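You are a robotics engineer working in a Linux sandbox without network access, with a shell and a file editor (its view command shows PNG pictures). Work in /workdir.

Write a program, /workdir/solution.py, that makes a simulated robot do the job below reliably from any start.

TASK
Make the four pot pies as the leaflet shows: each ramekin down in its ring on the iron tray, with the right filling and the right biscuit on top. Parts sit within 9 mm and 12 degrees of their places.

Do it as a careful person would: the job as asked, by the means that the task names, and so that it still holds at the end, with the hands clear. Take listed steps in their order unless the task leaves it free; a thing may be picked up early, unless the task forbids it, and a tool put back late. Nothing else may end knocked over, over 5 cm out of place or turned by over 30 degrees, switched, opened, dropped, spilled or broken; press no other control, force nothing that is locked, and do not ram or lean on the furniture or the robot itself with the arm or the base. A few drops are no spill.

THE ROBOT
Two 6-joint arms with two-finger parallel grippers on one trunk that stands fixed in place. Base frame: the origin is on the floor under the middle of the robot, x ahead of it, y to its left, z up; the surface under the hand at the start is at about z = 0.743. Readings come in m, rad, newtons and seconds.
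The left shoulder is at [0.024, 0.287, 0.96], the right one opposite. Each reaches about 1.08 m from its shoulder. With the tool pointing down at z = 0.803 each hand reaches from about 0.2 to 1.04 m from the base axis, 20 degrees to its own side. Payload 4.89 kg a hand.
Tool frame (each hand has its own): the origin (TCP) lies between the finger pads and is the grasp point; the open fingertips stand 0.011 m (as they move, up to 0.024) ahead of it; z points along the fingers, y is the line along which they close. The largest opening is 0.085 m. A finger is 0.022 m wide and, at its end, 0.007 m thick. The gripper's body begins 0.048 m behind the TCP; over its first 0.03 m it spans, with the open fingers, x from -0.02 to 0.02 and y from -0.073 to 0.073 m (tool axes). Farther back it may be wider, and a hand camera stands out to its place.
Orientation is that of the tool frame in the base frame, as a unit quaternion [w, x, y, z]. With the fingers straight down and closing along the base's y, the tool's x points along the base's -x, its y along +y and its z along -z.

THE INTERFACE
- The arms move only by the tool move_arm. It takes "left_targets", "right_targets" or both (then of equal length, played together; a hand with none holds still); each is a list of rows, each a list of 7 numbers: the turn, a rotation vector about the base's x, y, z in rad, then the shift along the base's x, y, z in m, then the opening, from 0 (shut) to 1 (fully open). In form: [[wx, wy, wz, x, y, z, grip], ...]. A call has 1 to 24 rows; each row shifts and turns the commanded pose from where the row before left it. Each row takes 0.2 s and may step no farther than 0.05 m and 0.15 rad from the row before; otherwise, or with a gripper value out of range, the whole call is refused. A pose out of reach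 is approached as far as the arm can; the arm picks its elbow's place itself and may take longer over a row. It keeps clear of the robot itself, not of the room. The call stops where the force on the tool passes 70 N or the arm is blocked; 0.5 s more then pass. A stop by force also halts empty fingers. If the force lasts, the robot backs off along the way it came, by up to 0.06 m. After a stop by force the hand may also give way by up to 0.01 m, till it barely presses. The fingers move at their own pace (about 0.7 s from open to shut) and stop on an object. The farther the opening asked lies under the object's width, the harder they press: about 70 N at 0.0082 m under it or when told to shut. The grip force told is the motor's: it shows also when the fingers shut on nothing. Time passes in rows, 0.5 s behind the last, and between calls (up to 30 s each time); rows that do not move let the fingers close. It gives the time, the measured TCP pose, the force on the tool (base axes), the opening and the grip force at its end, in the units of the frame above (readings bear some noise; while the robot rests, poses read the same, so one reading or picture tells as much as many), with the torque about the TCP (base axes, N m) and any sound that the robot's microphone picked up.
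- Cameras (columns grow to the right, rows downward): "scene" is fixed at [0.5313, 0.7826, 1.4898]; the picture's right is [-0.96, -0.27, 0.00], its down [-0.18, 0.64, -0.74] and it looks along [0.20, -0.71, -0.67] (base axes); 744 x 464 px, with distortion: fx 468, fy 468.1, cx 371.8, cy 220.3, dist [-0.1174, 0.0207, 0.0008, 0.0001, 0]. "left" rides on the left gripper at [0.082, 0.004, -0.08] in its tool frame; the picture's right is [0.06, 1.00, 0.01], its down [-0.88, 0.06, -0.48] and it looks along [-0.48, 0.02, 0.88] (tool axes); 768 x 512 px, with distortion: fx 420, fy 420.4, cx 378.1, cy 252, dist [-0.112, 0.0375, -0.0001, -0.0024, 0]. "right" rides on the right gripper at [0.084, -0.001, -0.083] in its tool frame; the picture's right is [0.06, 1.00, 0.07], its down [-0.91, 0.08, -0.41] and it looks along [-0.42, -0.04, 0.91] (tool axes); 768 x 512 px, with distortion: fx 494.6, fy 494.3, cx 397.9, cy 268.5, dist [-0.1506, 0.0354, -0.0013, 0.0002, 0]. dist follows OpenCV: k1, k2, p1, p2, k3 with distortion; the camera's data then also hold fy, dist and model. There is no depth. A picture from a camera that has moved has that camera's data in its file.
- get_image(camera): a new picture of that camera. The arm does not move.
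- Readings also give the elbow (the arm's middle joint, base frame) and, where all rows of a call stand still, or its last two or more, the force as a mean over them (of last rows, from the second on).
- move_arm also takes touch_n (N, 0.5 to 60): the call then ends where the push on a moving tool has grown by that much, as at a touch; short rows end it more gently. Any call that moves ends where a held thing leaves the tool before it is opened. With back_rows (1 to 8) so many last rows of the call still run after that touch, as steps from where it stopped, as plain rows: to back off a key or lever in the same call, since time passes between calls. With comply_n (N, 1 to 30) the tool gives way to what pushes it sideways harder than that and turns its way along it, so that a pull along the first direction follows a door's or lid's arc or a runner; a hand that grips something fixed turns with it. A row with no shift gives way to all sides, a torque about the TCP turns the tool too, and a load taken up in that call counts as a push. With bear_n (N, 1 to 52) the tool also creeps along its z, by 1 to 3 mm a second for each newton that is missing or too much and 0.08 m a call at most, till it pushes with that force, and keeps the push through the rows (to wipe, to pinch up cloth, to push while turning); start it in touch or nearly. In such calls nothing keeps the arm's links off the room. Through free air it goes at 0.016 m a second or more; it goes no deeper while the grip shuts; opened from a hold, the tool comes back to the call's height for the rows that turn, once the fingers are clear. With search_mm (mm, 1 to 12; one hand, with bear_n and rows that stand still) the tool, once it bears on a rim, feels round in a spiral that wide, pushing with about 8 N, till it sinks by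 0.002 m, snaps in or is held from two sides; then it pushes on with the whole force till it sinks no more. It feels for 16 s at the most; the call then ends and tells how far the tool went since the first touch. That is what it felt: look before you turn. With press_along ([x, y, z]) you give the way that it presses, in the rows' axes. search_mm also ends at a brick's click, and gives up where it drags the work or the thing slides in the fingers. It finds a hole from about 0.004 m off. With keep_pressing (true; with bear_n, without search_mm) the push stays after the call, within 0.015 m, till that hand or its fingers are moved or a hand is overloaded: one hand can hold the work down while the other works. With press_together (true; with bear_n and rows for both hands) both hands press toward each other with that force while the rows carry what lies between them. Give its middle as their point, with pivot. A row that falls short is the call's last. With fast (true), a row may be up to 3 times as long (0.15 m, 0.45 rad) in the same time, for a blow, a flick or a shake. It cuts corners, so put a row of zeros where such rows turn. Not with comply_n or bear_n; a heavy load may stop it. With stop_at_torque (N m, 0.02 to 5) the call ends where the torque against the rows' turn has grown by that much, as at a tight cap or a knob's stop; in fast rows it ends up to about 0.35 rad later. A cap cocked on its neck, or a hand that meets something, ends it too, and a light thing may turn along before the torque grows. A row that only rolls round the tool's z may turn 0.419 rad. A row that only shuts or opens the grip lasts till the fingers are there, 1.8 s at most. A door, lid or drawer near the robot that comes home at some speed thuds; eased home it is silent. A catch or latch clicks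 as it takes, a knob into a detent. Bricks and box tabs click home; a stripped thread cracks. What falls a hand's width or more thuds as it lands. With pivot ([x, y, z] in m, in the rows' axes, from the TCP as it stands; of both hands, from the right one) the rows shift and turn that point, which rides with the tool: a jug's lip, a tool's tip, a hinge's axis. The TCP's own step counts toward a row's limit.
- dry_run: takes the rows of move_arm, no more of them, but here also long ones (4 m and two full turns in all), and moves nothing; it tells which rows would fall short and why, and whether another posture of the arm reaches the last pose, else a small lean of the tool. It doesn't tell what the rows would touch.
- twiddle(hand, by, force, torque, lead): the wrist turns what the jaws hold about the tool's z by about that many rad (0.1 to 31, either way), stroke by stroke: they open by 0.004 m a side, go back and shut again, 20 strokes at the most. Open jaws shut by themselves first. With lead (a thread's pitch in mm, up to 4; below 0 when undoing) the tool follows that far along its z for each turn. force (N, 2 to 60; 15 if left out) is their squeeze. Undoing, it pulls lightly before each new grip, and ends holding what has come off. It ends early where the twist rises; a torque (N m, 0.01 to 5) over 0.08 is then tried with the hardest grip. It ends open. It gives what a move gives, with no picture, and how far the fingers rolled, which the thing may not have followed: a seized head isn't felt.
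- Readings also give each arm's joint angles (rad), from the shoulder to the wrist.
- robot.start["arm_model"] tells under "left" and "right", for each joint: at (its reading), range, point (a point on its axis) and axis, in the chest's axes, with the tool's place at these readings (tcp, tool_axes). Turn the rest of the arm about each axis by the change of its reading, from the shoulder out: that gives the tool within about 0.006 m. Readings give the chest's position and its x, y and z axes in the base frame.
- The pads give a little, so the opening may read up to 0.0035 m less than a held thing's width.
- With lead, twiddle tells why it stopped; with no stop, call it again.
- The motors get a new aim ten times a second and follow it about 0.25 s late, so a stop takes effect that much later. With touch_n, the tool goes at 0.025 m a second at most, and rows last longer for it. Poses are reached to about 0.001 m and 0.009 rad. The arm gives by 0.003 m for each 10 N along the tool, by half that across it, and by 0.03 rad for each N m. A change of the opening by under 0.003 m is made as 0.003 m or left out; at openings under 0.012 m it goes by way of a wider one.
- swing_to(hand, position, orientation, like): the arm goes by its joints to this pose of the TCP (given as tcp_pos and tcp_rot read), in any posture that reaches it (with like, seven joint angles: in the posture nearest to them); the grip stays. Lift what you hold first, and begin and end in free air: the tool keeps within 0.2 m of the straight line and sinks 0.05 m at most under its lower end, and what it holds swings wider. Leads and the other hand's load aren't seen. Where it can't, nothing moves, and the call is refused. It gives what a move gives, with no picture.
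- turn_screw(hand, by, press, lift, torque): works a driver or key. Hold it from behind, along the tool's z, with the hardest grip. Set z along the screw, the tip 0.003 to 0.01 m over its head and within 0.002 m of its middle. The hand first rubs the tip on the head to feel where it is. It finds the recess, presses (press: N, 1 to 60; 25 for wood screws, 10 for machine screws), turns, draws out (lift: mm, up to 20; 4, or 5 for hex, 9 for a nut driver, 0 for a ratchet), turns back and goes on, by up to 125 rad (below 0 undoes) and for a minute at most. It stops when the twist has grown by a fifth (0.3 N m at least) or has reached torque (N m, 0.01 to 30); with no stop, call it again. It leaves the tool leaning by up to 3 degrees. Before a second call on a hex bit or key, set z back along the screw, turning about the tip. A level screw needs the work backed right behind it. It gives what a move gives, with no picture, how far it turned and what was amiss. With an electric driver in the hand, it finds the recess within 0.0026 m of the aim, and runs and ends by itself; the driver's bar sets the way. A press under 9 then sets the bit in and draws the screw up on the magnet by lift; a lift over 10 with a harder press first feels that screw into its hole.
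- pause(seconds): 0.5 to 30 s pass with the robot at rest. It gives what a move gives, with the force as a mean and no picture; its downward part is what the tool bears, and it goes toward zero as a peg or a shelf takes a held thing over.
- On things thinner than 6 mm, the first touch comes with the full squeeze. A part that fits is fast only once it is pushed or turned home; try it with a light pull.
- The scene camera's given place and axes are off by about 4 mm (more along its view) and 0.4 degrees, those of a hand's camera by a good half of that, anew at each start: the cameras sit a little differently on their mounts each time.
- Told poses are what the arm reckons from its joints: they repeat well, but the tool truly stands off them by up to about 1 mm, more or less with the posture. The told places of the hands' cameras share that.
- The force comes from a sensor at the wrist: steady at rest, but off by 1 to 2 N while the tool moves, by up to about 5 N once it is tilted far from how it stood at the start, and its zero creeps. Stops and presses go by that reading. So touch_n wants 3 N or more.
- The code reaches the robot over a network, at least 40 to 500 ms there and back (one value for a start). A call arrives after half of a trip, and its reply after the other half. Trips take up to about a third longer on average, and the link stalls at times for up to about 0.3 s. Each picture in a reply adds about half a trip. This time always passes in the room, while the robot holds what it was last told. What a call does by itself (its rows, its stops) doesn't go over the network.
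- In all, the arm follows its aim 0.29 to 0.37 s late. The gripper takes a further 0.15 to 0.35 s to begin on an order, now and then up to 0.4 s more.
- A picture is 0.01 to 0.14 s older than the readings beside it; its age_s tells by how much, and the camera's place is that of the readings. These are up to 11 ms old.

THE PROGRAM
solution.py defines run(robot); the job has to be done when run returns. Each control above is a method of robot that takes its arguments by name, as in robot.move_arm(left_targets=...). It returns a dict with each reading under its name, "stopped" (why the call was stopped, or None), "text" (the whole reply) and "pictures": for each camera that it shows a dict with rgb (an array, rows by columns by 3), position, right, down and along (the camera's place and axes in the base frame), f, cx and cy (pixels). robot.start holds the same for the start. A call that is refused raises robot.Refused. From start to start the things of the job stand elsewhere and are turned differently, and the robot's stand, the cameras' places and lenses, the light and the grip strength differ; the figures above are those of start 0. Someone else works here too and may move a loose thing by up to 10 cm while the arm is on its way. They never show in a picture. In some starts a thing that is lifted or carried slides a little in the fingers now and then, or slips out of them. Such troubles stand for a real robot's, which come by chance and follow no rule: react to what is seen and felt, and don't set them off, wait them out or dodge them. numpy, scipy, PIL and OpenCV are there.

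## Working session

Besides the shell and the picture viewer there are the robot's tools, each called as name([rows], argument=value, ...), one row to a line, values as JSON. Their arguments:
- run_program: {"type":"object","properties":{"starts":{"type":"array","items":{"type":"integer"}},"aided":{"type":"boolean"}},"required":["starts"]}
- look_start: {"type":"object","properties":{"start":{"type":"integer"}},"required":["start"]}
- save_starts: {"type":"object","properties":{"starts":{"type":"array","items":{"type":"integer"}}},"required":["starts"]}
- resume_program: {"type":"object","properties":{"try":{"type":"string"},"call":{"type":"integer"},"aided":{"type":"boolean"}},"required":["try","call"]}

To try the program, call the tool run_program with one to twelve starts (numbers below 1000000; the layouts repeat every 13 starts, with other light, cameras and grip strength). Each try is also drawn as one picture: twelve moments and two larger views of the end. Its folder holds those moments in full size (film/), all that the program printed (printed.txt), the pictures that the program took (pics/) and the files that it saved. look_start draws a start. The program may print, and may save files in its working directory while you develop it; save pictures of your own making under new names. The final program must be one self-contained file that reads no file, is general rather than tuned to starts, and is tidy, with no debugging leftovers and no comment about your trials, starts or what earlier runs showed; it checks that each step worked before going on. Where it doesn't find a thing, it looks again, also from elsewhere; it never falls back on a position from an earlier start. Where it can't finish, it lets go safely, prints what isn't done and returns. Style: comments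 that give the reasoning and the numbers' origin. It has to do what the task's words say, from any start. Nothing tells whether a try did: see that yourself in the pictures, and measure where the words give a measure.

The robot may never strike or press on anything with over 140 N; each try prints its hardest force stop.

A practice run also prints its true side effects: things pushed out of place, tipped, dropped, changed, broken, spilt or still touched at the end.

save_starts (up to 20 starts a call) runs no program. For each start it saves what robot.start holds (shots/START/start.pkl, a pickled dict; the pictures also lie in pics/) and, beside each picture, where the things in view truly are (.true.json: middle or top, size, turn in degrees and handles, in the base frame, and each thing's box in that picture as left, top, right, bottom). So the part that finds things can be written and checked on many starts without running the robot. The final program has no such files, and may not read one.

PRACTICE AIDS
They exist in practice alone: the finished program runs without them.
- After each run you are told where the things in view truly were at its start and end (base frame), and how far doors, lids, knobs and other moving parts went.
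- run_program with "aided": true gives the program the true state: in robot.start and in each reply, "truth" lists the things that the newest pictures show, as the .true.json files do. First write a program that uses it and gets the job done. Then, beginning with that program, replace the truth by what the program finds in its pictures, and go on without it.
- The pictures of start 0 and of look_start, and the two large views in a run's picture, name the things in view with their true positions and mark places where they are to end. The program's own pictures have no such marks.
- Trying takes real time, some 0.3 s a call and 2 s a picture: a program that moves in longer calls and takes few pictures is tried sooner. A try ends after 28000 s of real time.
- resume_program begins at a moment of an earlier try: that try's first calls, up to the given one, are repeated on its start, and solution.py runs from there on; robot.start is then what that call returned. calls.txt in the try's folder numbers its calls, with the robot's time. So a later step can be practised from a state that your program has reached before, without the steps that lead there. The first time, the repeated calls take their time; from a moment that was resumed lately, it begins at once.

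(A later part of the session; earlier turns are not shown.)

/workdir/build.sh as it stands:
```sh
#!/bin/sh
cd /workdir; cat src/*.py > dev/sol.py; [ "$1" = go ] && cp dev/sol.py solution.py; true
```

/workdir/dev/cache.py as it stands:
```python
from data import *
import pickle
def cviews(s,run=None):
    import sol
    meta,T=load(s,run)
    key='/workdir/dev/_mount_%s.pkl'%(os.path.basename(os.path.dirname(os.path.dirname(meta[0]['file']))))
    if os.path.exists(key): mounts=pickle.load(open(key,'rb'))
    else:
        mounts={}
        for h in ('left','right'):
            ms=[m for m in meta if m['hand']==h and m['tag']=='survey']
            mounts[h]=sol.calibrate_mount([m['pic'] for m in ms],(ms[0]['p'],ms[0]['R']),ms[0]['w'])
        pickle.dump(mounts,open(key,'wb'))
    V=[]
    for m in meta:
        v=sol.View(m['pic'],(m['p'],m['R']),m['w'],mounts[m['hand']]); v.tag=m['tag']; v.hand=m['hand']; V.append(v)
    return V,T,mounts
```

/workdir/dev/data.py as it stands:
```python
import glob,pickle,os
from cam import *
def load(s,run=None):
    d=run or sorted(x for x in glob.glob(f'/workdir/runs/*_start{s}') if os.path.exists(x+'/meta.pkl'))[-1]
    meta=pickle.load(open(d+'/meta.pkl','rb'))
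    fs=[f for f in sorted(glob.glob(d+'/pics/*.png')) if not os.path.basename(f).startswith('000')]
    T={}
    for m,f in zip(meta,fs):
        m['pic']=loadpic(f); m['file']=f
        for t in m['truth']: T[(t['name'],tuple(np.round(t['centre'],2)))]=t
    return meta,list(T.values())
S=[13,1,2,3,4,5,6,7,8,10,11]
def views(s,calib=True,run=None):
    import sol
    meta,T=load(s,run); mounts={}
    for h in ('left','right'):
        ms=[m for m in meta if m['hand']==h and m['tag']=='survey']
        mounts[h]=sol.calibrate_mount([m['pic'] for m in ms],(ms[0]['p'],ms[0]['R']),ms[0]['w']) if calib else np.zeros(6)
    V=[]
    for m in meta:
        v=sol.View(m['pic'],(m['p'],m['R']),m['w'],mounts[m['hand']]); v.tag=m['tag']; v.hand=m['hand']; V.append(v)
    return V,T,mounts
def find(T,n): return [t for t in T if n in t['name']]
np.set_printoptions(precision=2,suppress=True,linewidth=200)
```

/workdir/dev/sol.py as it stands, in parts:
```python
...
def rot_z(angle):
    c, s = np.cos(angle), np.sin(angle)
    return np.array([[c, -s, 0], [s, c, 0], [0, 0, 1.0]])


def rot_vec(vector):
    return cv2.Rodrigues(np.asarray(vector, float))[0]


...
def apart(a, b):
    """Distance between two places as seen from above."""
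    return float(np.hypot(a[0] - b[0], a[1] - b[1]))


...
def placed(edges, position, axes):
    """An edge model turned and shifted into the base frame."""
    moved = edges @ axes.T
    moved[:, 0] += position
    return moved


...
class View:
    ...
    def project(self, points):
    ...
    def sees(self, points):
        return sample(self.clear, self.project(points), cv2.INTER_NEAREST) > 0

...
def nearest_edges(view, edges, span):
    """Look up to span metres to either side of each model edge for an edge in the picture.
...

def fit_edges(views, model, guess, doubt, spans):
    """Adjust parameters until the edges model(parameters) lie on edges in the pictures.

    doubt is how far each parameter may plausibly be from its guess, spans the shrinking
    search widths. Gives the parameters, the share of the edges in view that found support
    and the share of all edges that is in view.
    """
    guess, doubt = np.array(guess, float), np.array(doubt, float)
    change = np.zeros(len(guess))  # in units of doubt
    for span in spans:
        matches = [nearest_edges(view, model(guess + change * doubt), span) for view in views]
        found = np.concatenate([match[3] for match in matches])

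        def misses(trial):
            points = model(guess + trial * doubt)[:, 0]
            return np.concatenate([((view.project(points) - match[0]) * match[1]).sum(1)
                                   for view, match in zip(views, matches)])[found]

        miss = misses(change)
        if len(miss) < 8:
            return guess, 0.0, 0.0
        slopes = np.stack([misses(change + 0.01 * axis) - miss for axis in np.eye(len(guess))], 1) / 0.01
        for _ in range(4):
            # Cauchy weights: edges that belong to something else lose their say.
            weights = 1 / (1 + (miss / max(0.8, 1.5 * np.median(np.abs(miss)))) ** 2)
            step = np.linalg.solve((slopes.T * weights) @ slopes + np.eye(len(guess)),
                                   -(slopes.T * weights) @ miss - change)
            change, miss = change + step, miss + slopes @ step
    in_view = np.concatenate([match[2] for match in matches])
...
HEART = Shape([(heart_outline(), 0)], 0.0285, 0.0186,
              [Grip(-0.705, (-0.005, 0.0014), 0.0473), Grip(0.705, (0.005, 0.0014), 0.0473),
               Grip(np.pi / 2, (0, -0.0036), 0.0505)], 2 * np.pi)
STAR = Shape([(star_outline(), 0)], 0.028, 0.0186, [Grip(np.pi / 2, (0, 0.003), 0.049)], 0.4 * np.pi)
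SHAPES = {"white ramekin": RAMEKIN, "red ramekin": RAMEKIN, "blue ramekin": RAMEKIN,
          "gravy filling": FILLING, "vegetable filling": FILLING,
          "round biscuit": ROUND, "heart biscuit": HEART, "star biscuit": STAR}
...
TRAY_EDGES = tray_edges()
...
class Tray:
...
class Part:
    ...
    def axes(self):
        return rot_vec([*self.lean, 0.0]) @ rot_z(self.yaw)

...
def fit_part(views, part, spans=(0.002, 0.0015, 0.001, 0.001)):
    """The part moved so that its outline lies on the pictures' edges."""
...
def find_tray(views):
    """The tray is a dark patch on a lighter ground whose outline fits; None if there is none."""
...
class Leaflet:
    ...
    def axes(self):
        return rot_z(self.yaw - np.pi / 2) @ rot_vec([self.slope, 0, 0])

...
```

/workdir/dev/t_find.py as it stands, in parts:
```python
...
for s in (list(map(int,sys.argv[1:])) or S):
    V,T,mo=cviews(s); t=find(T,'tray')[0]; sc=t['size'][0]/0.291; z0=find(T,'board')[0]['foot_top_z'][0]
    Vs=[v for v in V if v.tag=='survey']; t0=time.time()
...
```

```bash
cd /workdir; python - <<'EOF'
p='/workdir/src/10_camera.py'; s=open(p).read()
s=s.replace('''def fit_edges(views, model, guess, doubt, spans):
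    """Adjust parameters until the edges model(parameters) lie on edges in the pictures.
''','''def fit_edges(views, model, guess, doubt, spans):
    """Adjust parameters until the edges model(parameters) lie on edges in the pictures.

    The model gives one set of edges for all views, or a list with a set for each.''')
s=s.replace('''    change = np.zeros(len(guess))  # in units of doubt
    for span in spans:
        matches = [nearest_edges(view, model(guess + change * doubt), span) for view in views]
        found = np.concatenate([match[3] for match in matches])

        def misses(trial):
            points = model(guess + trial * doubt)[:, 0]
            return np.concatenate([((view.project(points) - match[0]) * match[1]).sum(1)
                                   for view, match in zip(views, matches)])[found]

        miss''','''    change = np.zeros(len(guess))  # in units of doubt

    def sightings(trial):
        edges = model(guess + trial * doubt)
        return zip(views, edges if isinstance(edges, list) else itertools.repeat(edges))

    def misses(trial):
        return np.concatenate([((view.project(edges[:, 0]) - pixels) * normals).sum(1)[found]
                               for (view, edges), (pixels, normals, _, found) in zip(sightings(trial), matches)])

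    for span in spans:
        matches = [nearest_edges(view, edges, span) for view, edges in sightings(change)]
        miss''')
open(p,'w').write(s)
EOF
./build.sh; cd dev; cat > t_ba.py <<'EOF'
from cache import *
from sol import *
import sys
for s in range(14,26):
    V,T,mo=cviews(s); t=find(T,'tray')[0]; sc=t['size'][0]/0.291; z0=find(T,'board')[0]['foot_top_z'][0]
    Vs=[v for v in V if v.tag=='survey']; tr=find_tray(Vs)
    def parts():
        E=[]
        for t in T:
            if t['name'] not in SHAPES: continue
            p=Part(SHAPES[t['name']],tr.scale,np.array([*t['centre'][:2],t['foot_top_z'][1]]),np.radians(t['yaw']))
            p.top=p.top-p.axes@[0,{HEART:-.0036,STAR:.0027}.get(p.shape,0)*sc,0]
            f=sorted([v for v in Vs if v.sees(p.edges()[:,0]).mean()>.6],key=lambda v:apart(v.position,p.top))[:8]
            q=fit_part(f,p); E.append([*(q.top-p.top)*1000,np.degrees(q.slant),q.support])
        E=np.array(E); return E.mean(0),np.abs(E).max(0)[:4].round(1),E[:,4].min().round(2)
    print(s,*parts())
    F=[v for v in Vs if v.sees(placed(TRAY_EDGES*[[tr.scale],[1]],tr.foot,rot_z(tr.yaw))[:,0]).mean()>.5]
    def model(x):
        e=placed(TRAY_EDGES*[[x[4]],[1]],x[:3],rot_z(x[3])); out=[]
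        for v in F:
            R=rot_vec(-v.tool[1]@(x[5:8] if v.hand=='left' else x[8:]))
            out.append(placed(e,v.tool[0]-R@v.tool[0],R))
        return out
    x,sup,_=fit_edges(F,model,[*tr.foot,tr.yaw,tr.scale]+[0]*6,[.01,.01,.01,.1,.02]+[.005]*6,[.005,.003,.002,.002])
    for v in Vs:
        R=rot_vec(v.tool[1]@(x[5:8] if v.hand=='left' else x[8:])); v.position=v.tool[0]+R@(v.position-v.tool[0]); v.axes=v.axes@R.T
    tr=Tray(x[:3],x[3],x[4])
    print('  ',*parts(),'|',((tr.foot-[*t['centre'][:2],z0])*1000).round(1),round(tr.scale/sc,4),(x[5:]*1000).round(1),round(sup,2))
EOF
python t_ba.py
```

```text
14 [ 0.09 -0.5  -3.89  2.51  0.76] [2.  2.1 6.5 8.2] 0.61
   [-0.41 -0.64 -0.85  0.69  0.94] [1.3 1.3 1.8 2.5] 0.82 | [-1.  -0.2  0.3] 0.9978 [-0.2 -5.2  0.1  3.3 -5.4 -2.2] 0.89
15 [ 0.21 -0.34 -3.16  2.26  0.85] [ 1.7  2.  10.2 10.1] 0.75
   [-0.07 -0.15 -1.55  2.09  0.95] [ 1.3  1.1 10.9 11.6] 0.9 | [-0.7  0.2  0.8] 0.9966 [ 1.  -2.8  0.6 -3.7 -0.7 -2.4] 0.88
16 [ 0.15 -0.6  -2.15  1.15  0.91] [0.8 1.5 4.8 2.7] 0.78
   [ 0.   -0.56 -1.21  0.69  0.94] [0.8 1.2 2.4 1.7] 0.83 | [-0.  -0.3  0.2] 0.9992 [ 3.   1.3 -1.4 -0.1 -2.4 -0.2] 0.9
17 [-0.38  0.31 -1.7   1.69  0.87] [0.9 1.5 4.2 4.2] 0.74
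   [-0.5   0.33 -0.79  0.63  0.95] [0.9 0.9 2.6 1.5] 0.85 | [-0.9  0.7  0.1] 0.998 [ 0.9  0.3  0.1 -1.9 -1.4 -2.3] 0.9
18 [-0.22  0.92 -1.39  0.98  0.95] [0.9 1.6 2.7 1.7] 0.86
   [-0.27  0.88 -1.29  0.89  0.95] [0.9 1.6 2.8 1.6] 0.85 | [-1.   0.6 -0.3] 0.9975 [-0.3 -0.8  1.2  0.   0.2 -1.7] 0.88
19 [ 0.35 -1.55 -2.14  0.99  0.85] [1.2 2.1 3.6 2.3] 0.68
   [ 0.34 -1.41 -0.33  0.98  0.94] [1.  2.2 1.8 2.6] 0.79 | [ 0.3 -1.1  0.8] 0.9956 [ 0.2 -1.9 -2.6 -1.9 -1.7 -3.2] 0.88
20 [ 0.25 -0.66 -1.81  1.69  0.9 ] [0.6 1.4 4.7 3.3] 0.75
   [ 0.03 -0.58  0.28  1.44  0.94] [1.  1.7 1.4 5.6] 0.76 | [-0.4 -0.1  1.4] 0.9966 [ 2.5 -0.9  0.6 -0.9 -2.9 -0.1] 0.9
21 [-0.24 -0.63 -1.35  0.67  0.95] [0.8 1.6 3.3 2.8] 0.9
   [-0.25 -0.57 -1.11  0.62  0.95] [0.7 1.4 3.1 2.8] 0.9 | [ 0.3 -0.8 -0.4] 0.9986 [-0.2 -0.6  0.5 -1.2 -0.1  2. ] 0.89
22 [ 0.4  -0.2   0.21  1.29  0.94] [1.9 1.  3.5 4.5] 0.82
   [ 0.37 -0.23 -0.53  0.89  0.95] [1.1 1.3 1.8 2.9] 0.83 | [0.2 0.2 1. ] 0.9987 [ 2.4 -3.1 -2.   0.8  2.1  0.6] 0.9
23 [ 0.27 -0.   -0.9   1.54  0.88] [1.3 1.8 4.3 4.6] 0.79
   [ 0.39 -0.07 -1.36  0.83  0.94] [1.  0.9 2.8 2.7] 0.84 | [0.4 0.2 0. ] 0.9979 [-2.3 -2.8 -3.1  2.1  1.9 -4. ] 0.89
24 [ 0.56  0.53 -3.06  1.09  0.88] [2.2 1.4 5.5 3.2] 0.8
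   [ 0.49  0.39 -1.67  0.8   0.94] [1.4 1.2 3.5 2.1] 0.83 | [ 0.3  0.4 -0.3] 0.9988 [ 0.1 -4.6 -0.9 -1.  -1.1 -3. ] 0.88
25 [-1.03  0.79 -1.62  0.83  0.94] [1.7 1.6 4.5 2.8] 0.84
   [-1.02  1.02 -0.16  0.91  0.95] [2.  2.  2.4 3. ] 0.85 | [-1.6  0.8  1.2] 0.9944 [-3.2 -1.6  2.6 -0.9 -2.   0.6] 0.89
```

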